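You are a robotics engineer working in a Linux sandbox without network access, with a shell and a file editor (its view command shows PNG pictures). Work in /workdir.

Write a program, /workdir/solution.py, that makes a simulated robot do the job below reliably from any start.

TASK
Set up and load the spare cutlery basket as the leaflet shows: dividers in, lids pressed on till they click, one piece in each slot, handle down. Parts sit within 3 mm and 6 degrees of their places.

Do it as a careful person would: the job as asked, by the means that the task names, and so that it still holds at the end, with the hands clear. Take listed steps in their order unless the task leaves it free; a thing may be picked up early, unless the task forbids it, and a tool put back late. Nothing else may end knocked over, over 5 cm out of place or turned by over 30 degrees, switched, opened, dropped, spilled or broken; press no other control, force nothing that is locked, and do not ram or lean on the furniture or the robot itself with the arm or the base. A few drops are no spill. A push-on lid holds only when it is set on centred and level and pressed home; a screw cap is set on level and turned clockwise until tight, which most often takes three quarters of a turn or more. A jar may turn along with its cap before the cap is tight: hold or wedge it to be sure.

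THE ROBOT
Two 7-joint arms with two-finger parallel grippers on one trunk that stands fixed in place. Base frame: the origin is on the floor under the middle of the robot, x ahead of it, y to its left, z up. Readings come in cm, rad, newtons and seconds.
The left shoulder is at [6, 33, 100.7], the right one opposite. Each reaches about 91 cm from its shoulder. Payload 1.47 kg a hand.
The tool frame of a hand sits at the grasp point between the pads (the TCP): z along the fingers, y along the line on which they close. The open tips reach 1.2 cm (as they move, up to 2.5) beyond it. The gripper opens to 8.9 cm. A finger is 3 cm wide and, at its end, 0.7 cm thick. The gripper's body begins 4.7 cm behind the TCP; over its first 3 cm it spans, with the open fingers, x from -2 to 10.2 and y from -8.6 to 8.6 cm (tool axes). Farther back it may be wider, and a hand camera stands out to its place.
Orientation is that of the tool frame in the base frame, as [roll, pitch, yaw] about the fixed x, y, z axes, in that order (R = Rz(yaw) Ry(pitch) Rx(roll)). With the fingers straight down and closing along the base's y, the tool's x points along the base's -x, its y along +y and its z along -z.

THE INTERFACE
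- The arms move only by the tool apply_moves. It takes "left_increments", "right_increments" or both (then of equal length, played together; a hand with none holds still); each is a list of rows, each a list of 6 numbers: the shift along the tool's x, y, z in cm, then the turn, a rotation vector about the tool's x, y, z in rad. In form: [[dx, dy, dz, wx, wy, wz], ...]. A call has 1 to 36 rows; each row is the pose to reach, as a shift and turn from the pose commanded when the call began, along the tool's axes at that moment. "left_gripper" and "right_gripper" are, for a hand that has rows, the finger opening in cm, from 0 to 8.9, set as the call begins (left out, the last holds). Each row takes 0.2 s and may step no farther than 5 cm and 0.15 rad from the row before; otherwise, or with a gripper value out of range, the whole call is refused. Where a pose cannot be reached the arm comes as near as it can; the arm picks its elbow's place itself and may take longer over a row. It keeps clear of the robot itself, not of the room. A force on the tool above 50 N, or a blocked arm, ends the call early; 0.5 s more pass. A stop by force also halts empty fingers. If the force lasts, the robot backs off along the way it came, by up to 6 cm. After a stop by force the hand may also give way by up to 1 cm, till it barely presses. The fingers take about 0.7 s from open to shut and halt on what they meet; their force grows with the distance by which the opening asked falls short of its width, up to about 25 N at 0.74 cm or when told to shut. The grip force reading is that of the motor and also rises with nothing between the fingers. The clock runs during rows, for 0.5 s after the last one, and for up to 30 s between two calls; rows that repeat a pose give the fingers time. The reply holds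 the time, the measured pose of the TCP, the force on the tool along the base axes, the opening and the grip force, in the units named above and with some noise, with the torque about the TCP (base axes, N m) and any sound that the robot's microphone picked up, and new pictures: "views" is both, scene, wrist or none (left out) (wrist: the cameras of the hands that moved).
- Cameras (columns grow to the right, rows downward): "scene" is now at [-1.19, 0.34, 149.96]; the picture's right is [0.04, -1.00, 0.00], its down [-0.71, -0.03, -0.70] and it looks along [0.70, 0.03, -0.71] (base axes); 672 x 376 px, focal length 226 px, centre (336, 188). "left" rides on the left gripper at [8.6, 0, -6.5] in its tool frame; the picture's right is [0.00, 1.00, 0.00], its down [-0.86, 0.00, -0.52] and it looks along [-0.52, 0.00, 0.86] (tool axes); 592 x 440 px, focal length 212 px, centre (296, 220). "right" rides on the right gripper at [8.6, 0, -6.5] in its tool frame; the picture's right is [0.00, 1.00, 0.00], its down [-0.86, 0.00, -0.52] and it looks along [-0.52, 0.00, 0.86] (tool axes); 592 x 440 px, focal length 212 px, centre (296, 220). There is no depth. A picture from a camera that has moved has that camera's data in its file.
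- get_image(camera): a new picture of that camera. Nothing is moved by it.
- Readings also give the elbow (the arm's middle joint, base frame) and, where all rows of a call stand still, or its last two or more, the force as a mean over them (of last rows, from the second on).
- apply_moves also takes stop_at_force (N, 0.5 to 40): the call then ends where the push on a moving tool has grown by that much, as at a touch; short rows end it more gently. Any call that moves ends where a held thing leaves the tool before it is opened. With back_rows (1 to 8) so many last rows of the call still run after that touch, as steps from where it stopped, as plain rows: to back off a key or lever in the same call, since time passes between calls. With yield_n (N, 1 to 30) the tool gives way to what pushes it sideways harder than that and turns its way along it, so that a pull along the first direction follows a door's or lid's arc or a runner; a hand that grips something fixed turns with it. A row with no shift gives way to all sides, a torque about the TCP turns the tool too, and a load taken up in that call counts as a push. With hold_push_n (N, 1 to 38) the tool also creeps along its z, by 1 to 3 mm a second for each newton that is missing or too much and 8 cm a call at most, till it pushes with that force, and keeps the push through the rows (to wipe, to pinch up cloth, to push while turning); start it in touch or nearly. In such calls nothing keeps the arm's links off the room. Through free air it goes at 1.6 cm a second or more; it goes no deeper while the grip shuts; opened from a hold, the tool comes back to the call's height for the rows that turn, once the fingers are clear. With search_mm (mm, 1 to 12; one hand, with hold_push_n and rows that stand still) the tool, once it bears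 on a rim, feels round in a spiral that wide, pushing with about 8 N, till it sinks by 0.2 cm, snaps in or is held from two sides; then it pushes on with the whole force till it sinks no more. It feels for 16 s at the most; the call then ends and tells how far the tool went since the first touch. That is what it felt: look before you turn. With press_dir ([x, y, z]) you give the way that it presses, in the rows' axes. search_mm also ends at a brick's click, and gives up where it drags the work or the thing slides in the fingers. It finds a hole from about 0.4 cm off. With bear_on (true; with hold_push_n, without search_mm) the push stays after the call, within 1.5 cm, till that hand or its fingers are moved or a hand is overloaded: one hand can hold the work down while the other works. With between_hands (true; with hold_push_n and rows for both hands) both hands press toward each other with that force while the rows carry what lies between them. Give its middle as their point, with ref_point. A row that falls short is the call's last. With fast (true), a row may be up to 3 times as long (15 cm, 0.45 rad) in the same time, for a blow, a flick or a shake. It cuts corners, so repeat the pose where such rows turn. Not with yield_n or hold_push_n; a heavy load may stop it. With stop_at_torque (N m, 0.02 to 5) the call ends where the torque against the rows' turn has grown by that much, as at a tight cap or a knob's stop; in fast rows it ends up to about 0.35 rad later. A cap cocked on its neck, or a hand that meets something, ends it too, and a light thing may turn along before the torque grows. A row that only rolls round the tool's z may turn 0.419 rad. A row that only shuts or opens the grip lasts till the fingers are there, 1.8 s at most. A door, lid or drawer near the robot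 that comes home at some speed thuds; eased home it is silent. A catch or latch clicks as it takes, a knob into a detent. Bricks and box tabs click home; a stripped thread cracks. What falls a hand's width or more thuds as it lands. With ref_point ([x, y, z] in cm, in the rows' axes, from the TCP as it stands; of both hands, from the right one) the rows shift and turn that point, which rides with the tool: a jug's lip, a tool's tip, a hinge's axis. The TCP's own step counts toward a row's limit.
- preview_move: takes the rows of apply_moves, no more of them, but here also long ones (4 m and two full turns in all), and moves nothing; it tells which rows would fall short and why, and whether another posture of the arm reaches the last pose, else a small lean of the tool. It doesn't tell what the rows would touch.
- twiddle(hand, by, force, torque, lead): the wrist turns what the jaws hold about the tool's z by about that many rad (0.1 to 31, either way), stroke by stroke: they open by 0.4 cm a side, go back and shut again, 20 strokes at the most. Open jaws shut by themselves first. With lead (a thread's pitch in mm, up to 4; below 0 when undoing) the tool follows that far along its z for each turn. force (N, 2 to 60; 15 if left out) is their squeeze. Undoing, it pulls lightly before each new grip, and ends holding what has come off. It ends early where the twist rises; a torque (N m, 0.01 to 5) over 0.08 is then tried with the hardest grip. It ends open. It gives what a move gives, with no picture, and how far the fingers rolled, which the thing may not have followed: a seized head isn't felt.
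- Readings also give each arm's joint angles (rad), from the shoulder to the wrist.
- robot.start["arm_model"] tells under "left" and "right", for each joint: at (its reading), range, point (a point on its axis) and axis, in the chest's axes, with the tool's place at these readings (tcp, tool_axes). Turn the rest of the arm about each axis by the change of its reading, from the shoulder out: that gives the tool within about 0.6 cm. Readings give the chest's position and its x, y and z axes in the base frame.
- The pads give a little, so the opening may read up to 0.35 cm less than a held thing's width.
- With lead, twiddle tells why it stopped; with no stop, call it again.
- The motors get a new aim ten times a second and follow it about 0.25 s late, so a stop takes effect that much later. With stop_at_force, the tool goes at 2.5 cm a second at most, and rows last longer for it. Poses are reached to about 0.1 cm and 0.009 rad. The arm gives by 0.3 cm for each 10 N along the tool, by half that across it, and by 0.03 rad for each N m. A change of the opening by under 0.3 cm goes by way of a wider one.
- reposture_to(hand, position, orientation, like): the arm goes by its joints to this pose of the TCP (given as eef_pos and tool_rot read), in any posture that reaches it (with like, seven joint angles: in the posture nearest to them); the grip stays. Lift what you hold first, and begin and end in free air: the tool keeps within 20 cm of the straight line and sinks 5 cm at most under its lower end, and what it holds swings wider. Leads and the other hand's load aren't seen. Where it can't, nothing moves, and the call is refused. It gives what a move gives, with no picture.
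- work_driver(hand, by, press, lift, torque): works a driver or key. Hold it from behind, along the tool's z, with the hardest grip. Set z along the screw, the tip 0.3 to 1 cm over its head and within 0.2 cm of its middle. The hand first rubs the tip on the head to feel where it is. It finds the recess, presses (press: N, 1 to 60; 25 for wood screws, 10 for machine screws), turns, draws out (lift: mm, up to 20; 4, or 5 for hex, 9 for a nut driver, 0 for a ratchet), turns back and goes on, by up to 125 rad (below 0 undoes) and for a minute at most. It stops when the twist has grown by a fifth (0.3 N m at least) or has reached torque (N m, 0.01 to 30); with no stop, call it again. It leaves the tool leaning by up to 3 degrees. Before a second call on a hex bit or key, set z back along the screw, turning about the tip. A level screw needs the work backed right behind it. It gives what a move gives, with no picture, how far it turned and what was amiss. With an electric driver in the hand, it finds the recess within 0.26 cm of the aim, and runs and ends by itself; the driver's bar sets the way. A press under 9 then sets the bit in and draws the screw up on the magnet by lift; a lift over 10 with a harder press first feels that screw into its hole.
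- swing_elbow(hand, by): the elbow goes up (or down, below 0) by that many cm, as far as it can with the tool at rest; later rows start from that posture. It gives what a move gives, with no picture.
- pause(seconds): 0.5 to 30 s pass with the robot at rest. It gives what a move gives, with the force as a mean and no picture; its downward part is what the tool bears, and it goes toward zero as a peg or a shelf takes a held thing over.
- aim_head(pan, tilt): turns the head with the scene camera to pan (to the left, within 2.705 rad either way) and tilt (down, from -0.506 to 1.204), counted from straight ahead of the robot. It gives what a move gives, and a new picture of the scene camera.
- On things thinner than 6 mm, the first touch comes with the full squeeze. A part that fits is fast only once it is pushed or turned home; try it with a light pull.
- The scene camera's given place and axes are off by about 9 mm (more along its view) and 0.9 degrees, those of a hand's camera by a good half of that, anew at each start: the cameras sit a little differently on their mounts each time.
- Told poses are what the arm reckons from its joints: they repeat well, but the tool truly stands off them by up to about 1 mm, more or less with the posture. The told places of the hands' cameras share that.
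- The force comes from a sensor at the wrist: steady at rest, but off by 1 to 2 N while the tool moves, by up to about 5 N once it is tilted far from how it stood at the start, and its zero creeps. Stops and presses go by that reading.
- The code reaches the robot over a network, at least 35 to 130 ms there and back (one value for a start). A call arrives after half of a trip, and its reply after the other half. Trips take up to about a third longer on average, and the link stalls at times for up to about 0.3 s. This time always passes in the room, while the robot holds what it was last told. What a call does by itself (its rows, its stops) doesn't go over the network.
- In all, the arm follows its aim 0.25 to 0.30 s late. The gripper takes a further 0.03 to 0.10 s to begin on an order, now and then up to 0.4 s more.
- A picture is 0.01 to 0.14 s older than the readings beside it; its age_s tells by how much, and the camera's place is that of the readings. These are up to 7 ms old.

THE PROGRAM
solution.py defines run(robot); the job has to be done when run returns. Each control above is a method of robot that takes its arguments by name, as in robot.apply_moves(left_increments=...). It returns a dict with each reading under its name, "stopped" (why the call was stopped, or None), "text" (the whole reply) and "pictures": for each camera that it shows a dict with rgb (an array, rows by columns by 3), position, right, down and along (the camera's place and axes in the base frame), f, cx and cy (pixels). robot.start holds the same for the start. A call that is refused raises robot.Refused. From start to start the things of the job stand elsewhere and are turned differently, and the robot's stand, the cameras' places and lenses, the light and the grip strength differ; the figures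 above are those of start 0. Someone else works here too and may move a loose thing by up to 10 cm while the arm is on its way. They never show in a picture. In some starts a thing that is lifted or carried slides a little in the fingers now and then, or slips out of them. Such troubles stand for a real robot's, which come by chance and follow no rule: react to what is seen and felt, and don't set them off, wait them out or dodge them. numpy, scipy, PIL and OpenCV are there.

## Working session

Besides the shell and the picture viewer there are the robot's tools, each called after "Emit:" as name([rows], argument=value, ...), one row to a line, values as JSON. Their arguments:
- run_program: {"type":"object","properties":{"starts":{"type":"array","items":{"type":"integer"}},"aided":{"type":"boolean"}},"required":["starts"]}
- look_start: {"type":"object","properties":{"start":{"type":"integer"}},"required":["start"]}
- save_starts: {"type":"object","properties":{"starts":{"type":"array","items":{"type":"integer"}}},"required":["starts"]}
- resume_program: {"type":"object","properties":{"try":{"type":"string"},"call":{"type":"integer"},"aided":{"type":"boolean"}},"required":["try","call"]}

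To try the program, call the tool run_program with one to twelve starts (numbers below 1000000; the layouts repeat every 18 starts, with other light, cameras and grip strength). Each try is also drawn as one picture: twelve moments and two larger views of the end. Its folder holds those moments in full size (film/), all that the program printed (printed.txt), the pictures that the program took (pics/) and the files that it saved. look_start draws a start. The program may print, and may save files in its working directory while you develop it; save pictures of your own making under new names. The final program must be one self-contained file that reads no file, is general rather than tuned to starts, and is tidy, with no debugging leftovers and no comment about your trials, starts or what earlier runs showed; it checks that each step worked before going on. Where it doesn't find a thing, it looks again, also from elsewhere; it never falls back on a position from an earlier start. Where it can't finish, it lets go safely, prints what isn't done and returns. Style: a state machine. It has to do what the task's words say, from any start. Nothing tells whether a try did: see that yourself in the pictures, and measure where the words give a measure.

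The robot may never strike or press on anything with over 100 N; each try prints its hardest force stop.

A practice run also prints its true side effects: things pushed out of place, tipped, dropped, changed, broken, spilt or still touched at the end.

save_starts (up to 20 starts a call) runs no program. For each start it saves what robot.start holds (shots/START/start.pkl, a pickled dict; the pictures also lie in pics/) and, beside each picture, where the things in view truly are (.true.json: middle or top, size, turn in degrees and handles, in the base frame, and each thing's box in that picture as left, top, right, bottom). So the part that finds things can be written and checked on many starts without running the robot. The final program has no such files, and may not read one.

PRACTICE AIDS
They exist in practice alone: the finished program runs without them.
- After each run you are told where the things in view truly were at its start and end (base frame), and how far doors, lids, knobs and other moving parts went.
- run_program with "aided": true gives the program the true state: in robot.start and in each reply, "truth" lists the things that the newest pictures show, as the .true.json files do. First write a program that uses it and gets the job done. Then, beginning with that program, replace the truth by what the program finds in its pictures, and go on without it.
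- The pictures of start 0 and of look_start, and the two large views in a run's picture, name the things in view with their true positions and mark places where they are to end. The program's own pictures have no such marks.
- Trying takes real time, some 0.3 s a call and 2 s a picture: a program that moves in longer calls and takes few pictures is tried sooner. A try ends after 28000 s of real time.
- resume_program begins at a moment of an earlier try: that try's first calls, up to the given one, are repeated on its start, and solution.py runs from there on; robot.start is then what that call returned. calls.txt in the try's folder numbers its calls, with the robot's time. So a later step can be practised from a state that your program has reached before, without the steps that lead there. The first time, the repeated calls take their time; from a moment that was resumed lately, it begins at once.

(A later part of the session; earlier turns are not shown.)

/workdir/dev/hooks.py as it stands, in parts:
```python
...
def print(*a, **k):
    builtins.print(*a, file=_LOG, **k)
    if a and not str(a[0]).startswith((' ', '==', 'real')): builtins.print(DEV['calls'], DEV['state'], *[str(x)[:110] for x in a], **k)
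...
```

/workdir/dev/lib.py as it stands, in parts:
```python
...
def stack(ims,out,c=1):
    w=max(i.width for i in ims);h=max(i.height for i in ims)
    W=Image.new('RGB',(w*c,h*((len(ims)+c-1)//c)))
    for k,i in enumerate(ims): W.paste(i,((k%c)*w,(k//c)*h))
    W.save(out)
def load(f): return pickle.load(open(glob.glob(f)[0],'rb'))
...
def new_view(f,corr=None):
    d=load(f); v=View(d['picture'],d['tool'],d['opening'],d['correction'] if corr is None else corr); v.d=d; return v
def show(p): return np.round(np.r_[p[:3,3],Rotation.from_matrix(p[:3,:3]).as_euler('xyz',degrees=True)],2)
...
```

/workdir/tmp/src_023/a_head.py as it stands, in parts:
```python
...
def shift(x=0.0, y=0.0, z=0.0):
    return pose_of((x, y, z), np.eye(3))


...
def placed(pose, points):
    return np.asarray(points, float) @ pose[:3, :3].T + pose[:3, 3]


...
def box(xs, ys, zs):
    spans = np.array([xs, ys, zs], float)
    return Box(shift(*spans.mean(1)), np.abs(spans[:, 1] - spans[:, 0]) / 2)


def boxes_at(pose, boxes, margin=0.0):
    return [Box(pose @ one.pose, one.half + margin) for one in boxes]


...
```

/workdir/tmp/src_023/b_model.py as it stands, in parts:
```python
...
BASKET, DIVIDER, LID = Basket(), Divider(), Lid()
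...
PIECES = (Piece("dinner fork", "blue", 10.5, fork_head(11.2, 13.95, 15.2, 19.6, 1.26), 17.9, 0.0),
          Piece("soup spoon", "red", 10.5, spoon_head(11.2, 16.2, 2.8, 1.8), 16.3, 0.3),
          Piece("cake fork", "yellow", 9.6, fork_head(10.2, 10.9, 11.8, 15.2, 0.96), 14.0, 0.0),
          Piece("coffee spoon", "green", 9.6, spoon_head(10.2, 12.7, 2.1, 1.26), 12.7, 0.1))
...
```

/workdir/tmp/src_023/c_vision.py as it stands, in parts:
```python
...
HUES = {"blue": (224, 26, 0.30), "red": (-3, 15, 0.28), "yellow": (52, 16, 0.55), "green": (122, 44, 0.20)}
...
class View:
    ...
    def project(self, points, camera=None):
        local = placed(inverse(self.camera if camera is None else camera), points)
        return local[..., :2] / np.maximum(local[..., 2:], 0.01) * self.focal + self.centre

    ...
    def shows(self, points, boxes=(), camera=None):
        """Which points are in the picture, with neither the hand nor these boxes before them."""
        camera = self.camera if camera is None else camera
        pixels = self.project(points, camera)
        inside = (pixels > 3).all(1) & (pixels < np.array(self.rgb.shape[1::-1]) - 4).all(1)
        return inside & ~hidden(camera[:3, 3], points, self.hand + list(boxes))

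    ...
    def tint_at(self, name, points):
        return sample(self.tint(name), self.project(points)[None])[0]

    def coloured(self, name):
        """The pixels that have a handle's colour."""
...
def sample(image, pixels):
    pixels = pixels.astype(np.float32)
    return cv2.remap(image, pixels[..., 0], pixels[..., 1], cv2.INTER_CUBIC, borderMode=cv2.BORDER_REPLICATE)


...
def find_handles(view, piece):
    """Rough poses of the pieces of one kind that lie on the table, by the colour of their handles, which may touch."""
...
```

View /workdir/runs/023_start84/film.png

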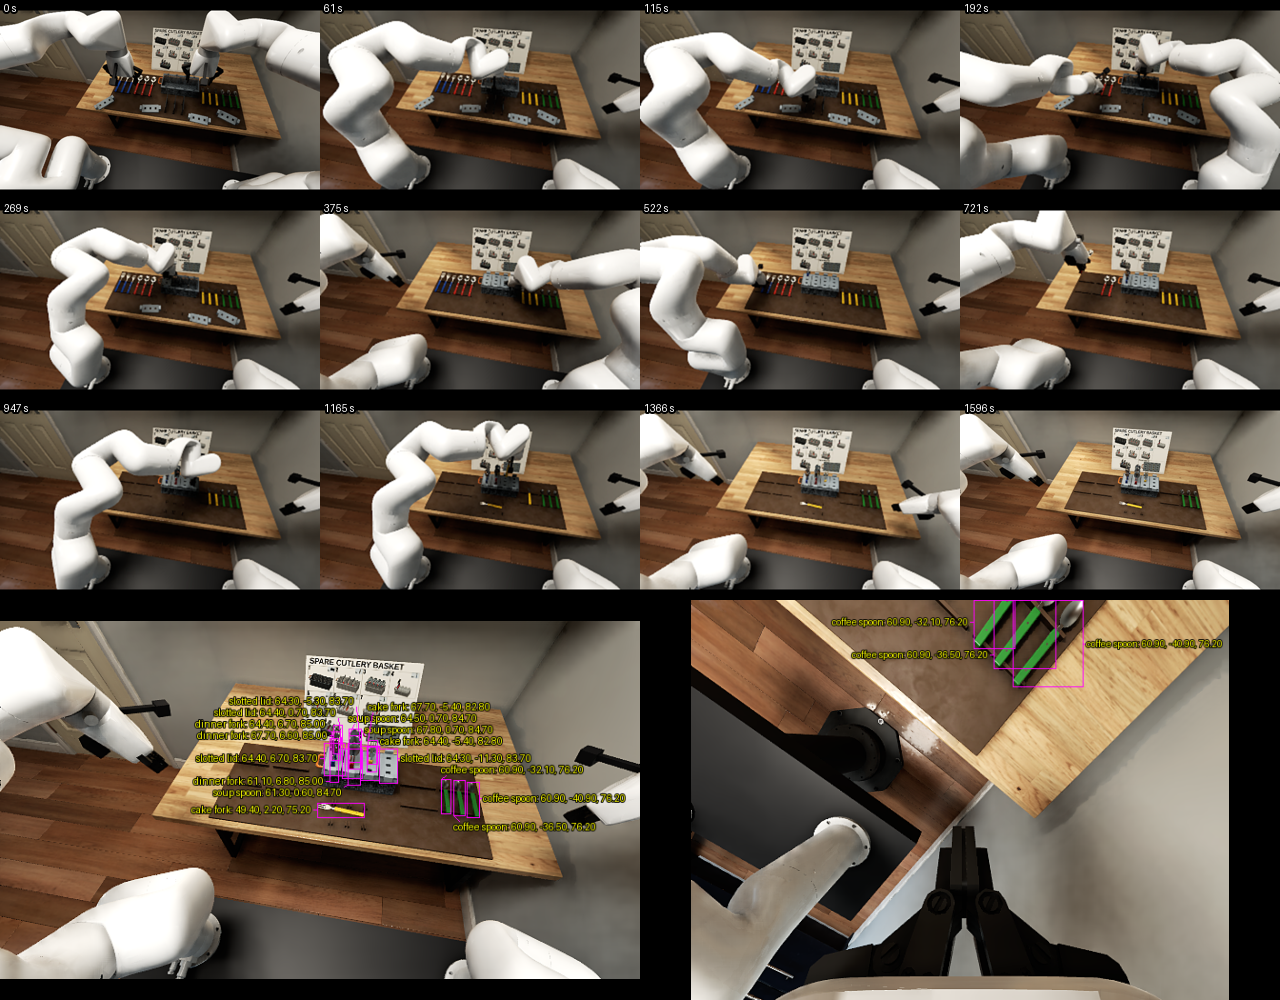

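```bash
cd /workdir && export OMP_NUM_THREADS=1 && ls runs/023_start84/v0[5-7]*search* | head -40 | tr '\n' ' '; cat > tmp/f4.py <<'EOF'
import sys; sys.path.insert(0,'dev')
from lib import *
ims=[]
piece=PIECES[2]
for f in sorted(glob.glob('runs/023_start84/v0[56]*search*')):
    view=new_view(f)
    c=view.project(np.array([(49.4,0.,75.2)]))[0]
    if not view.shows(np.array([(49.4,0.,75.2)]))[0] : print(f,'not in view'); continue
    m=view.coloured(piece.tint)
    print(f,[show(h)[[0,1,5]] for h in find_handles(view,piece)], view.rgb[int(c[1]),int(c[0])])
    c=c.astype(int); im=np.asarray(view.d['picture']['rgb']); im=cv2.copyMakeBorder(im,60,60,60,60,0)[c[1]:c[1]+120,c[0]:c[0]+120]
    mm=cv2.copyMakeBorder(m.astype(np.uint8)*255,60,60,60,60,0)[c[1]:c[1]+120,c[0]:c[0]+120]
    ims.append(cv2.resize(np.vstack([im,np.dstack([mm]*3)]),None,fx=2,fy=2))
cv2.imwrite('tmp/f2.png',np.hstack(ims[:7])[...,::-1])
EOF
python3 tmp/f4.py
```

```text
runs/023_start84/v0534_search_r.pkl runs/023_start84/v0536_search_r.pkl runs/023_start84/v0540_search_l.pkl runs/023_start84/v0542_search_l.pkl runs/023_start84/v0545_search_r.pkl runs/023_start84/v0547_search_r.pkl runs/023_start84/v0549_search_r.pkl runs/023_start84/v0551_search_r.pkl runs/023_start84/v0554_search_l.pkl runs/023_start84/v0610_search_l.pkl runs/023_start84/v0614_search_r.pkl runs/023_start84/v0616_search_r.pkl runs/023_start84/v0618_search_r.pkl runs/023_start84/v0620_search_r.pkl runs/023_start84/v0623_search_l.pkl runs/023_start84/v0625_search_l.pkl runs/023_start84/v0628_search_r.pkl runs/023_start84/v0630_search_r.pkl runs/023_start84/v0641_search_r.pkl runs/023_start84/v0643_search_r.pkl runs/023_start84/v0646_search_l.pkl runs/023_start84/v0683_search_l.pkl runs/023_start84/v0687_search_r.pkl runs/023_start84/v0689_search_r.pkl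 runs/023_start84/v0691_search_r.pkl runs/023_start84/v0693_search_r.pkl runs/023_start84/v0696_search_l.pkl runs/023_start84/v0698_search_l.pkl runs/023_start84/v0701_search_r.pkl runs/023_start84/v0703_search_r.pkl runs/023_start84/v0712_search_r.pkl runs/023_start84/v0714_search_r.pkl runs/023_start84/v0717_search_l.pkl runs/023_start84/v0725_search_r.pkl runs/023_start84/v0727_search_r.pkl runs/023_start84/v0731_search_l.pkl runs/023_start84/v0739_search_r.pkl runs/023_start84/v0741_search_r.pkl runs/023_start84/v0745_search_l.pkl runs/023_start84/v0754_search_r.pkl runs/023_start84/v0534_search_r.pkl [array([48.33, -5.94, 84.35]), array([  63.08,  -22.91, -179.5 ]), array([  63.09,  -27.37, -179.39])] [252.807 245.931  85.669]
runs/023_start84/v0536_search_r.pkl [array([ 63.15, -23.46, 179.87]), array([  63.14,  -27.81, -179.72])] [254.392 251.395 107.235]
runs/023_start84/v0540_search_l.pkl [array([48.33, -4.67, 84.09])] [254.767 252.902  82.942]
runs/023_start84/v0542_search_l.pkl [array([ 62.89, -23.97, 175.74]), array([ 62.88, -27.94, 179.67]), array([48.39, -5.03, 84.06])] [241.033 224.598  83.93 ]
runs/023_start84/v0545_search_r.pkl [array([ 63.04, -23.46, 179.79]), array([  63.04,  -27.73, -179.31])] [226.013 216.462 140.227]
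runs/023_start84/v0547_search_r.pkl [array([  63.29,  -27.52, -178.14]), array([  63.23,  -22.94, -176.4 ])] [208.283 200.676  84.909]
runs/023_start84/v0549_search_r.pkl not in view
runs/023_start84/v0551_search_r.pkl [array([ 63.23, -23.46, 179.47]), array([ 63.19, -27.82, 179.28])] [254.015 254.072  91.468]
runs/023_start84/v0554_search_l.pkl not in view
runs/023_start84/v0610_search_l.pkl [array([48.19, -4.55, 84.  ])] [252.063 240.677  83.122]
runs/023_start84/v0614_search_r.pkl [array([  63.2 ,  -23.45, -179.78])] [245.915 235.49   98.533]
runs/023_start84/v0616_search_r.pkl [array([48.4 , -6.07, 84.29]), array([  63.11,  -23.03, -179.82])] [253.146 246.1    85.373]
runs/023_start84/v0618_search_r.pkl [array([  63.33,  -22.95, -176.7 ])] [222.863 211.933  87.237]
runs/023_start84/v0620_search_r.pkl [array([ 63.04, -23.33, 179.92])] [219.086 208.897 135.692]
runs/023_start84/v0623_search_l.pkl [array([ 62.76, -24.01, 175.68]), array([48.35, -4.91, 83.8 ])] [212.84  193.258  75.11 ]
runs/023_start84/v0625_search_l.pkl not in view
runs/023_start84/v0628_search_r.pkl [array([ 63.24, -23.46, 179.54])] [254.261 244.706  85.991]
runs/023_start84/v0630_search_r.pkl not in view
runs/023_start84/v0641_search_r.pkl [array([48.4 , -6.06, 84.05]), array([  63.17,  -23.07, -179.74])] [253.014 239.155  71.814]
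runs/023_start84/v0643_search_r.pkl [array([  63.17,  -23.38, -179.94])] [243.42  236.082 100.124]
runs/023_start84/v0646_search_l.pkl [array([48.31, -4.67, 84.31])] [253.76  249.377  83.64 ]
runs/023_start84/v0683_search_l.pkl [array([48.27, -4.58, 84.17])] [254.338 251.804  82.237]
runs/023_start84/v0687_search_r.pkl [] [244.891 235.717  99.553]
runs/023_start84/v0689_search_r.pkl [array([48.39, -6.09, 84.27])] [254.131 252.628  79.795]
runs/023_start84/v0691_search_r.pkl [] [205.941 193.617  81.742]
runs/023_start84/v0693_search_r.pkl [] [242.568 234.609 158.489]
runs/023_start84/v0696_search_l.pkl [array([48.36, -4.99, 83.87])] [235.944 225.681  87.305]
runs/023_start84/v0698_search_l.pkl not in view
```

View /workdir/tmp/f2.png

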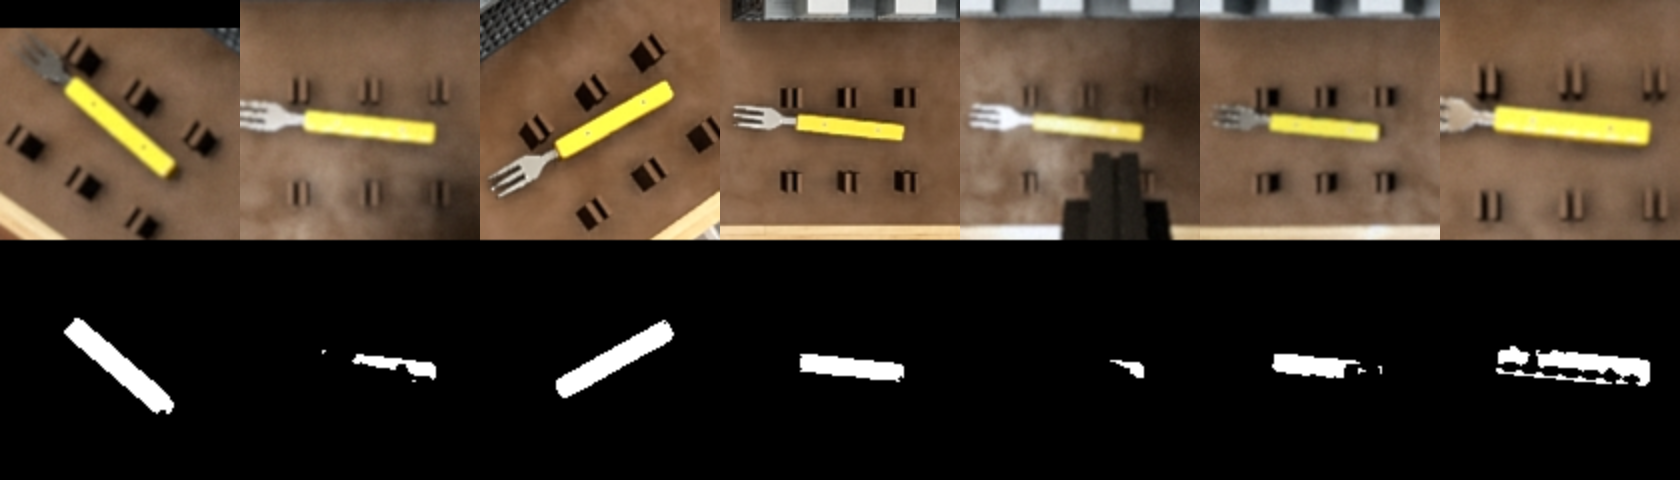

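```bash
cd /workdir && export OMP_NUM_THREADS=1 && ls runs; for r in runs/023*; do echo $r $(grep -c '^== search' $r/log.txt) $(grep '^== search' $r/log.txt | head -3 | cut -d, -f1 | cut -c10- | tr '\n' ';'); done; cat > tmp/f5.py <<'EOF'
# colour statistics of the handles on their rails, in the first search views of each run
import sys; sys.path.insert(0,'dev')
from lib import *
from collections import defaultdict
YS={0:(43.45,39.05,34.65),1:(29.85,24.75,19.65),2:(-16.35,-20.75,-25.15),3:(-29.65,-34.05,-38.45)}
out=defaultdict(list)
for run in sorted(glob.glob('runs/0(19|2)*'.replace('(19|2)','19')))+sorted(glob.glob('runs/02[23]*')):
    for f in sorted(glob.glob(run+'/v00[0-4]*search*'))[:3]:
        v=new_view(f); home=v.d['home']
        for i,k in enumerate(PIECES):
            for y in YS[i]:
                pose=shift(*home[:2,3]+(-10.9,y),76.2)
                pts=placed(pose,[(x,0,.45) for x in np.linspace(0.8,8.8,12)])
                if v.shows(pts,boxes_at(home,BASKET.body)).all() and np.linalg.norm(pts[6,:2]-v.camera[:2,3])<32:
                    rgb=sample(v.rgb,v.project(pts)[None])[0]; r,g,b=rgb.T
                    hue=np.degrees(np.arctan2(3**.5*(g-b),2*r-g-b)); sat=np.ptp(rgb,axis=1)/(rgb.max(1)+10)
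                    dh=(hue-HUES[k.tint][0]+180)%360-180
                    out[k.tint].append((np.percentile(sat,25),np.median(dh),np.percentile(v.tint_at(k.tint,pts),25),np.median(rgb.max(1))))
for t,a in out.items():
    a=np.array(a); print(t,len(a),HUES[t]); print(np.percentile(a,(0,1,5,25,50,95,100),axis=0).T)
EOF
python3 tmp/f5.py
```

```text
002_start1
003_start2
004_start6
005_start6
006_start6
007_start6
008_start6
009_start0
009_start17
009_start6
009_start8
010_start0
010_start1
010_start6
010_start8
011_start0
011_start1
011_start6
011_start8
012_start0
012_start1
012_start12
012_start6
013_start1
013_start6
014_start0
014_start1
014_start17
014_start6
015_start20
015_start21
015_start22
015_start24
016_start25
016_start26
016_start27
016_start28
016_start29
016_start30
016_start31
016_start35
017_start36
017_start37
017_start38
017_start39
017_start40
017_start41
017_start42
017_start43
017_start44
017_start45
017_start46
017_start47
018_start48
018_start49
018_start50
018_start51
018_start52
018_start53
018_start54
018_start55
018_start56
018_start57
018_start58
018_start59
019_start60
019_start61
019_start62
019_start63
019_start64
019_start65
019_start66
019_start67
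019_start68
019_start69
019_start70
019_start71
020_start108
020_start109
020_start110
020_start114
020_start116
020_start125
021_start72
021_start73
021_start74
021_start75
021_start76
021_start77
021_start78
021_start79
021_start80
021_start81
021_start82
021_start83
022_start200
022_start201
022_start202
022_start203
022_start204
022_start205
022_start206
022_start207
022_start208
022_start209
023_start84
023_start85
023_start86
023_start87
023_start88
023_start89
023_start90
023_start91
023_start92
023_start93
023_start94
023_start95
runs/023_start84 20 divider 1 (call 22; dinner fork 1 (call 205; dinner fork 2 (call 287;
runs/023_start85 1 divider 1 (call 22;
runs/023_start86 1 divider 1 (call 22;
runs/023_start87 1 divider 1 (call 23;
runs/023_start88 5 divider 1 (call 22; dinner fork 1 (call 207; dinner fork 3 (call 298;
runs/023_start89 1 divider 1 (call 23;
runs/023_start90 4 divider 1 (call 23; lid 3 (call 167; coffee spoon 1 (call 566;
runs/023_start91 2 divider 1 (call 22; coffee spoon 3 (call 563;
runs/023_start92 1 divider 1 (call 22;
runs/023_start93 1 divider 1 (call 23;
runs/023_start94 1 divider 1 (call 23;
runs/023_start95 4 divider 1 (call 25; lid 1 (call 117; lid 4 (call 212;
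blue 102 (224, 26, 0.3)
[[  0.155   0.246   0.408   0.525   0.575   0.684   0.716]
 [ -9.048  -9.018  -8.709  -6.61   -4.884   6.436 152.88 ]
 [-17.44   -2.468  31.514  57.42   64.192  80.71   85.888]
 [ 32.861  45.421 141.648 195.897 210.448 246.341 251.788]]
red 170 (-3, 15, 0.28)
[[  0.526   0.535   0.608   0.668   0.708   0.799   0.827]
 [  3.324   4.447   5.448   6.428   7.046   9.697  24.482]
 [  5.005   6.235  37.91   52.831  60.751  74.526  80.843]
 [ 49.602  85.689 153.668 209.382 228.59  254.161 255.146]]
yellow 204 (52, 16, 0.55)
[[  0.542   0.568   0.61    0.662   0.702   0.765   0.825]
 [-19.719 -17.339  -5.764  -1.214   0.852   7.5     8.905]
 [  3.09    4.233  41.751  63.939  72.209  94.158 101.076]
 [ 31.91   51.672 173.677 223.684 243.401 254.825 256.022]]
green 102 (122, 44, 0.2)
[[  0.425   0.469   0.484   0.542   0.567   0.605   0.638]
 [-76.938 -60.738  -7.682  -3.866  -2.512   3.918   5.56 ]
 [  6.934   7.596  49.077  77.956  85.482 107.34  119.19 ]
 [ 18.376  20.332  84.354 131.756 143.997 179.926 201.986]]
```

```bash
cd /workdir && python3 dev/tl.py 023_start84 455 525 v | cut -c1-230
```

```text
  456 t906 r app 4 [56.42, -18.92, 80.97] F [-0.4, -0.5, 0.4] w 2.79
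  457 t908 r app 9 [56.46, -18.88, 78.04] F [-0.1, -0.6, 0.2] w 2.79
  458 t910 r app 1 [56.45, -18.88, 78.03] F [-0.2, -0.6, 0.3] w 1.39
  459 t911 r app 5 [56.45, -18.86, 83.99] F [-0.1, -0.7, 0.1] w 1.39
== hand_over cake fork 1 (call 459
  460 t916 r app 9 [46.44, -18.82, 99.98] F [0.0, -0.7, -0.2] w 1.39
  461 t918 r rep  [42.91, 5.5, 93.67] F [-0.5, -0.8, 0.0] w 1.39
  462 t920 r app 6 [47.96, 5.44, 83.63] F [-0.1, -0.6, 0.0] w 1.39
  463 t922 l app 1 [34.96, 44.25, 105.34] F [0.0, 0.5, -0.5] w 3.09
  464 t924 l rep  [47.99, 21.73, 85.53] F [-0.8, 2.3, -1.2] w 3.09
 match moved [ 0. 0. -0.2] [0. 0. 0.]
 fit cake fork share 0.72 at [47.91 10. 81.83] [ 0.09 0.23 90.08]
 fit Head share 0.84 at [47.89 2.58 81.84] [ 0.09 0.06 90.05]
  467 t926 l app 2 [47.86, 20.29, 84.41] F [-0.8, 2.5, -1.1] w 3.09
  468 t928 l app 9 [47.83, 17.38, 82.42] F [-0.7, 2.1, -1.1] w 3.09
  469 t929 l app 1 [47.85, 17.4, 82.42] F [0.3, 2.7, -0.9] w 1.87
  470 t930 r app 1 [47.94, 5.45, 83.65] F [-0.2, -0.6, 0.2] w 2.79
  471 t931 r app 4 [47.98, 5.23, 90.62] F [-0.1, -0.8, 0.0] w 2.79
== insert_piece cake fork 1 (call 471
  472 t934 r rep  [34.92, -44.24, 105.29] F [0.0, -0.7, 0.2] w 2.79
  473 t936 l app 4 [47.83, 17.4, 92.45] F [-0.3, 2.3, -1.6] w 1.87
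  474 t939 l rep  [49.55, -7.93, 106.26] F [-1.4, 0.8, -0.2] w 1.87
  475 t940 l app 4 [49.53, -7.9, 101.22] F [-1.0, 1.0, -0.3] w 1.87
 match moved [-0.3 0. 0. ] [ 0. -1. -1.6]
 fit cake fork share 0.98 at [51.96 -6.47 94.21] [ 146.17 -72.08 -145.23]
 twist -3.5
 shows back False
  477 t943 l app 9 [63.31, -7.52, 99.85] F [-1.1, 0.8, -0.4] w 1.87
 match moved [0. 0. 0.] [0. 0. 0.]
 fit cake fork share 0.96 at [65.63 -6.1 92.8 ] [ 145.18 -72.93 -143.95]
 twist -1.5
 fit lid share 0.79 at [63.98 -5.18 82.7 ] [-0. 0. 0.03]
  479 t947 l app 21 [63.4, -7.64, 97.79] F [-0.7, 0.4, 0.7] w 1.87 stopped in row 16 (left hand): the force on the tool changed by
  480 t951 l app 13 [66.5, -5.53, 98.37] F [-1.1, 1.5, 1.6] w 1.87 stopped in row 11 (left hand): the force on the tool changed by
  481 t953 l app 5 [66.45, -5.65, 100.25] F [-0.8, 0.6, -0.9] w 1.87
  482 t954 l app 5 [63.37, -7.61, 99.73] F [-1.0, 0.4, -0.9] w 1.87
 match moved [0. 0. 0.] [-0. 1. -0.8]
 fit cake fork share 0.95 at [65.63 -6.17 92.73] [ 144.07 -72.96 -142.63]
 twist -0.7
 fit lid share 0.81 at [63.99 -5.22 82.7 ] [-0. 0. -0.01]
  484 t958 l app 21 [63.37, -7.65, 97.79] F [-1.2, 0.5, 0.4] w 1.87 stopped in row 15 (left hand): the force on the tool changed b
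  485 t962 l app 13 [66.49, -5.59, 98.36] F [-0.6, 0.8, 0.1] w 1.87 stopped in row 12 (left hand): the force on the tool changed b
  486 t964 l app 5 [66.37, -5.64, 100.25] F [-0.8, 0.5, -0.7] w 1.87
  487 t965 l app 4 [63.38, -7.64, 99.75] F [-1.1, 1.1, -0.7] w 1.87
 match moved [0. 0. 0.] [-0. 0. -0.8]
 fit cake fork share 0.91 at [65.7 -6.2 92.77] [ 144.37 -72.49 -143.04]
 twist -2.8
 fit lid share 0.74 at [63.99 -5.19 82.7 ] [-0. -0. 0.01]
  489 t969 l app 21 [63.35, -7.58, 97.8] F [-1.1, 0.6, 0.3] w 1.87 stopped in row 13 (left hand): the force on the tool changed by
  490 t973 l app 13 [66.53, -5.48, 98.35] F [-1.0, 0.6, 0.5] w 1.84 stopped in row 11 (left hand): the force on the tool changed b
  491 t974 l app 5 [66.38, -5.61, 100.25] F [-0.6, 0.4, -0.7] w 1.84
  492 t976 l app 5 [63.46, -7.54, 99.86] F [-1.0, 0.7, -0.5] w 1.84
 match moved [0. 0. 0.] [-0. -0. -0.8]
 fit cake fork share 0.95 at [65.72 -6.11 92.85] [ 143.37 -72.97 -142.23]
 twist -4.4
 fit lid share 0.77 at [63.95 -5.19 82.7 ] [-0. -0. 0.01]
  494 t980 l app 21 [63.0, -7.56, 97.76] F [-0.9, 0.4, 0.5] w 1.84 stopped in row 16 (left hand): the force on the tool changed by
  495 t984 l app 12 [66.39, -5.53, 98.36] F [-0.6, 0.5, -0.2] w 1.84 stopped in row 10 (left hand): the force on the tool changed 
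  496 t985 l app 5 [66.34, -5.55, 100.25] F [-0.8, 0.3, -0.8] w 1.84
  497 t987 l app 5 [63.36, -7.51, 99.71] F [-0.9, 0.8, -0.5] w 1.84
 match moved [0. 0. 0.] [0. 0. 0.]
 fit cake fork share 0.88 at [65.68 -6.12 92.75] [ 145.21 -72.48 -144.22]
 twist -2.6
 fit lid share 0.81 at [63.99 -5.19 82.7 ] [-0. 0. 0.08]
  499 t991 l app 21 [63.71, -7.61, 97.58] F [-0.7, 0.2, 0.5] w 1.84 stopped in row 17 (left hand): the force on the tool changed b
  500 t995 l app 13 [66.52, -5.62, 98.29] F [-0.4, 1.1, 0.3] w 1.84 stopped in row 10 (left hand): the force on the tool changed b
  501 t996 l app 5 [66.52, -5.67, 100.32] F [-1.4, 0.4, -0.6] w 1.84
  502 t998 l app 4 [63.6, -7.47, 99.55] F [-1.0, 0.6, -0.7] w 1.84
cake fork 1: the handle does not go into its slot
== lay_down cake fork 1 (call 504
  505 t1007 l app 9 [53.59, -7.45, 116.92] F [-1.1, 0.8, -0.6] w 1.84
  506 t1010 l rep  [43.09, 12.64, 93.52] F [-0.5, 1.8, -1.6] w 1.84
  507 t1012 l app 6 [47.99, 12.63, 83.53] F [-0.6, 2.4, -1.4] w 1.84
  508 t1013 l app 3 [47.97, 12.6, 79.5] F [-0.7, 1.9, -1.6] w 1.84
  509 t1016 l app 17 [48.06, 12.66, 77.44] F [-0.7, 2.2, -0.9] w 1.84 stopped in row 11 (left hand): the force on the tool changed
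  510 t1017 l app 1 [48.06, 12.66, 77.44] F [-0.7, 2.4, -1.2] w 3.13
  511 t1018 l app 4 [47.91, 12.65, 85.49] F [-0.4, 2.2, -1.2] w 3.13
 plan left [47.94 -2.19 75.25 0. 0. 90. ] cost 4.33 (0, np.int64(5), np.False_)
== pick cake fork 1 (call 511
  512 t1020 l app 1 [47.92, 12.62, 85.48] F [-0.6, 2.2, -1.2] w 2.86
  513 t1024 l app 4 [47.93, 12.7, 95.48] F [-0.7, 2.0, -1.1] w 2.86
  514 t1030 l rep  [47.93, 2.15, 96.83] F [-0.1, -0.8, 0.1] w 2.86
  515 t1031 l app 6 [47.94, 2.19, 86.85] F [0.0, -0.4, 0.7] w 2.86
 fit cake fork share 1.00 at [47.9 5.48 75.45] [-0.03 -2.26 91.11]
 fit cake fork share 1.00 at [47.91 5.47 75.24] [-0.03 -0.87 91.1 ]
 match moved [0. 0. 0.] [0. 0. 0.]
 fit cake fork share 1.00 at [47.91 5.48 75.15] [-0. -0. 91.1]
  517 t1033 l app 4 [48.0, 2.24, 80.68] F [0.1, -0.4, 0.1] w 2.86
  518 t1036 l app 9 [48.02, 2.21, 77.74] F [-0.3, -0.5, 0.6] w 2.86
  519 t1037 l app 1 [48.01, 2.21, 77.76] F [-0.3, -0.5, 1.1] w 1.39
  520 t1038 l app 5 [48.0, 2.2, 83.79] F [0.0, -0.7, 0.0] w 1.39
== hand_over cake fork 1 (call 520
  521 t1041 l app 4 [48.0, 2.28, 93.78] F [-0.1, -0.5, 0.1] w 0.17
  522 t1042 l rep  [47.96, 2.1, 93.69] F [0.1, -0.7, 0.1] w 0.0 heard: thud stopped (left hand): the held thing left the tool; the
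cake fork 1: the part slipped out of the fingers
```

```bash
cd /workdir && python3 dev/tl.py 023_start88 275 375 v | cut -c1-230 | head -90; grep -n 'loose dinner' runs/023_start88/log.txt | cut -c1-150
```

```text
  275 t572 r app 21 [59.64, -1.2, 101.38] F [-0.1, 0.4, -0.5] w 2.44 stopped in row 16 (right hand): the force on the tool changed
  276 t577 r app 13 [63.89, 1.75, 100.63] F [-1.3, 0.5, -1.6] w 2.44
  277 t581 r app 14 [63.9, 1.79, 94.17] F [-0.8, -1.1, -1.2] w 2.44
  278 t582 r app 1 [63.99, 1.79, 94.2] F [-0.1, 0.6, -1.1] w 3.52
  279 t583 r app 5 [60.65, 1.71, 101.18] F [0.0, 0.8, -1.0] w 3.52
 plan left [48.04 -5.59 76.2 -0.01 -0. -9.65] cost 5.10 (0, np.int64(46), np.False_)
== pick dinner fork 3 (call 280
  281 t587 r rep  [35.01, -44.18, 105.32] F [0.2, 0.5, -0.7] w 3.52
  282 t591 l rep  [48.86, -5.73, 87.78] F [0.0, 0.3, -0.8] w 2.75
 fit dinner fork share 0.63 at [48.99 -5.81 76.33] [ -0.08 -0.06 164.03]
 fit dinner fork share 0.70 at [57.9 -7.8 76.38] [ 0.07 0.37 -12.52]
 match moved [-0.75 -0. 0.6 ] [0. 0. 0.]
 fit dinner fork share 0.50 at [57.15 -7.65 77.04] [ -0. 0. -12.62]
  284 t593 l app 3 [48.43, -5.64, 82.59] F [0.0, 0.3, -1.0] w 2.75
  285 t595 l app 9 [48.38, -5.71, 79.68] F [-0.1, 0.0, -0.7] w 2.75
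  286 t596 l app 1 [48.4, -5.7, 79.56] F [-0.1, 0.0, -0.8] w 0.0
dinner fork 3: the fingers did not get hold of the dinner fork
  299 t625 l rep  [38.49, 25.9, 96.74] F [-0.1, -0.2, -0.6] w 0.0
  301 t628 l rep  [34.88, 44.26, 105.31] F [-0.3, -0.2, -0.8] w 0.0
  302 t631 r rep  [38.82, -7.14, 96.81] F [0.3, 0.7, -0.6] w 0.0
  304 t636 r rep  [39.85, -42.45, 96.83] F [0.3, 0.8, -0.4] w 0.0
 plan left [47.99 -5.6 76.2 -0.01 -0. -9.47] cost 6.60 (0, np.int64(46), np.False_)
== pick dinner fork 3 (call 305
  306 t643 l app 1 [34.91, 44.26, 105.3] F [0.5, 0.1, -0.6] w 2.79
  307 t645 r rep  [34.89, -44.24, 105.3] F [0.1, 0.5, -0.4] w 0.0
  308 t648 l rep  [48.82, -5.8, 87.75] F [-0.1, -0.1, -0.5] w 2.79
 fit dinner fork share 0.67 at [49.02 -5.82 76.41] [ -0.07 -0.71 167.73]
 fit dinner fork share 0.69 at [57.91 -7.75 76.3 ] [ 0.06 0.77 -12.24]
 match moved [-0.75 -0. 0.6 ] [0. 0. 0.]
 fit dinner fork share 0.42 at [57.13 -7.61 77.03] [ -0. 0. -12.37]
  310 t650 l app 3 [48.37, -5.65, 82.59] F [0.3, -0.1, -0.4] w 2.79
  311 t652 l app 9 [48.38, -5.72, 79.55] F [0.1, -0.1, -0.6] w 2.79
  312 t654 l app 1 [48.39, -5.72, 79.56] F [0.1, -0.4, -0.7] w 0.0
dinner fork 3: the fingers did not get hold of the dinner fork
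  324 t680 l rep  [47.58, 18.92, 102.75] F [0.2, -0.4, -0.8] w 0.0
  326 t684 l rep  [34.92, 44.3, 105.3] F [0.0, -0.1, -0.5] w 0.0
  327 t687 r rep  [47.83, -7.06, 102.83] F [0.0, 0.6, -1.0] w 0.0
  329 t690 r rep  [48.1, -33.1, 102.76] F [0.3, 0.3, -0.9] w 0.0
 plan left [ 56.87 -7.59 76.2 0.01 0. 166.89] cost 8.86 (0, np.int64(57), np.False_)
== pick dinner fork 3 (call 330
  331 t696 l app 1 [34.93, 44.23, 105.28] F [0.2, -0.1, -0.4] w 2.0
  332 t698 r rep  [34.9, -44.26, 105.3] F [-0.2, 0.5, -1.2] w 0.0
  333 t702 l rep  [53.83, -6.87, 87.71] F [-0.2, -0.3, -0.3] w 2.0
 fit dinner fork share 0.49 at [46.73 -5.35 77.25] [ 0.18 -1.12 168.35]
 match moved [-0.45 -0. -0.8 ] [-0. -0. -0.]
 fit dinner fork share 0.58 at [55.16 -7.04 76.47] [ 0. -0. -11.36]
 plan left [ 45.56 -5.11 76.47 0. -0. -11.36] cost 4.32 (0, np.int64(4), np.False_)
== pick dinner fork 3 (call 334
  335 t704 l app 1 [53.83, -6.86, 87.74] F [-0.3, -0.1, -0.1] w 2.79
  336 t705 l rep  [46.4, -5.22, 87.46] F [0.3, -0.1, -0.7] w 2.79
 fit dinner fork share 0.68 at [48.9 -5.78 76.32] [ -0.05 -0.03 164.91]
 fit dinner fork share 0.44 at [54.99 -7.09 76.71] [ 0.01 -0.21 -11.78]
dinner fork 3: the dinner fork is not where it was
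  349 t733 l rep  [34.15, 33.11, 91.79] F [-0.3, -0.1, -0.5] w 0.0
  351 t736 l rep  [34.95, 44.28, 105.26] F [-0.2, -0.3, -0.6] w 0.0
  352 t740 r rep  [33.83, -7.19, 91.82] F [0.1, 0.4, -1.1] w 0.0
  354 t745 r rep  [34.94, -47.58, 91.83] F [0.3, 0.4, -1.0] w 0.0
 plan right [47.92 -5.58 76.2 -0.01 -0. -8.15] cost 6.90 (0, np.int64(9), np.False_)
== pick dinner fork 3 (call 355
  356 t750 r app 1 [34.94, -47.55, 91.82] F [0.1, 0.3, -0.9] w 2.0
  357 t753 r rep  [48.47, -5.79, 86.74] F [0.0, 0.5, -0.9] w 2.0
 fit dinner fork share 0.73 at [48.75 -5.69 76.48] [ 0.37 0.32 165.64]
 fit dinner fork share 0.00 at [56.05 -5.81 76.2 ] [ 0. 0. 149.5]
 fit dinner fork share 0.40 at [57.52 -7.54 77.23] [ 0.07 0.25 -11.55]
 match moved [-0.75 0. 0.6 ] [0. 0. 0.]
 fit dinner fork share 0.68 at [56.84 -7.78 77.07] [ 0. 0. -14.33]
  359 t755 r app 3 [47.93, -5.48, 81.61] F [0.5, 0.2, -1.1] w 2.0
  360 t758 r app 9 [47.9, -5.45, 78.57] F [0.3, 0.4, -0.9] w 2.0
  361 t759 r app 1 [47.91, -5.45, 78.59] F [0.2, 0.2, -0.8] w 1.41
  362 t760 r app 5 [47.95, -5.51, 84.56] F [0.4, 0.1, -1.3] w 1.41
== hand_over dinner fork 3 (call 362
  363 t762 r app 3 [47.93, -5.52, 89.57] F [0.1, 0.2, -1.4] w 1.41
  364 t768 r rep  [48.08, -1.79, 88.33] F [0.2, 0.5, -1.0] w 1.41
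  365 t770 r app 4 [48.04, -1.78, 83.29] F [0.3, 0.6, -0.8] w 1.41
  366 t771 l app 1 [34.93, 44.28, 105.25] F [0.0, 0.0, -0.2] w 3.67
  367 t773 l rep  [48.09, 20.83, 85.54] F [0.5, 0.1, -0.4] w 3.67
 match moved [ 0.3 0. -0.6] [-0. -8. -0.]
 fit dinner fork share 0.56 at [48.04 7.62 82.48] [-0.06 -8.03 89.05]
 fit Head share 0.01 at [47.9 -2.09 81.11] [-0.06 -8.26 89.04]
  370 t775 r app 3 [48.32, -1.73, 83.96] F [0.3, 0.4, -1.1] w 1.41
 match moved [-0.15 -0. -0.6 ] [ -0. -24. -0.]
 fit dinner fork share 0.63 at [48.11 6.77 85.09] [ -0.03 -23.95 89.76]
 fit Head share 0.36 at [48.03 -2.21 81.1 ] [ -0.06 -21.8 89.81]
  373 t777 r app 5 [48.33, -0.92, 84.26] F [0.1, -0.1, -1.1] w 1.41
 match moved [ 0. 0. -0.6] [-0. -9. 0.]
 fit dinner fork share 0.64 at [48.16 7.36 82.59] [ 0.3 -9. 89.66]
 fit Head share 0.66 at [48.08 -2.31 81.06] [ 0.26 -8.02 90.05]
41:     loose dinner fork [53.61 35.99 76.2   0.    0.01  0.72] [58.86 36.06 76.2 ]
43:     loose dinner fork [53.61 31.62 76.19  0.01  0.    0.54] [58.86 31.67 76.19]
44:     loose dinner fork [53.6  27.26 76.19  0.01  0.   -0.01] [58.85 27.26 76.19]
380:     loose dinner fork [53.59 31.61 76.2   0.01  0.    0.59] [58.84 31.67 76.19]
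381:     loose dinner fork [53.57 27.28 76.19  0.01  0.   -0.06] [58.82 27.28 76.19]
385:     loose dinner fork [48.04 -5.59 76.2  -0.01 -0.   -9.65] [53.22 -6.47 76.2 ]
553:     loose dinner fork [47.99 -5.6  76.2  -0.01 -0.   -9.47] [53.17 -6.47 76.2 ]
608:     loose dinner fork [ 56.87  -7.59  76.2    0.01   0.   166.89] [51.75 -6.4  76.2 ]
667:     loose dinner fork [47.92 -5.58 76.2  -0.01 -0.   -8.15] [53.11 -6.32 76.2 ]
```

```bash
cd /workdir && export OMP_NUM_THREADS=1 && python3 - <<'EOF'
import sys; sys.path.insert(0,'dev')
from lib import *
def crop(f,box,s):
    d=load(f); return Image.fromarray(d['picture']['rgb']).crop(box).resize(((box[2]-box[0])*s,(box[3]-box[1])*s),Image.BICUBIC)
stack([crop('runs/023_start84/v0476*',(176,80,416,330),3),crop('runs/023_start84/v0478*',(176,80,416,330),3),crop('runs/023_start88/v0283*',(176,30,416,280),3),crop('runs/023_start88/v0358*',(176,30,416,280),3)],'tmp/f2.png',2)
EOF
```

```text
(no output)
```

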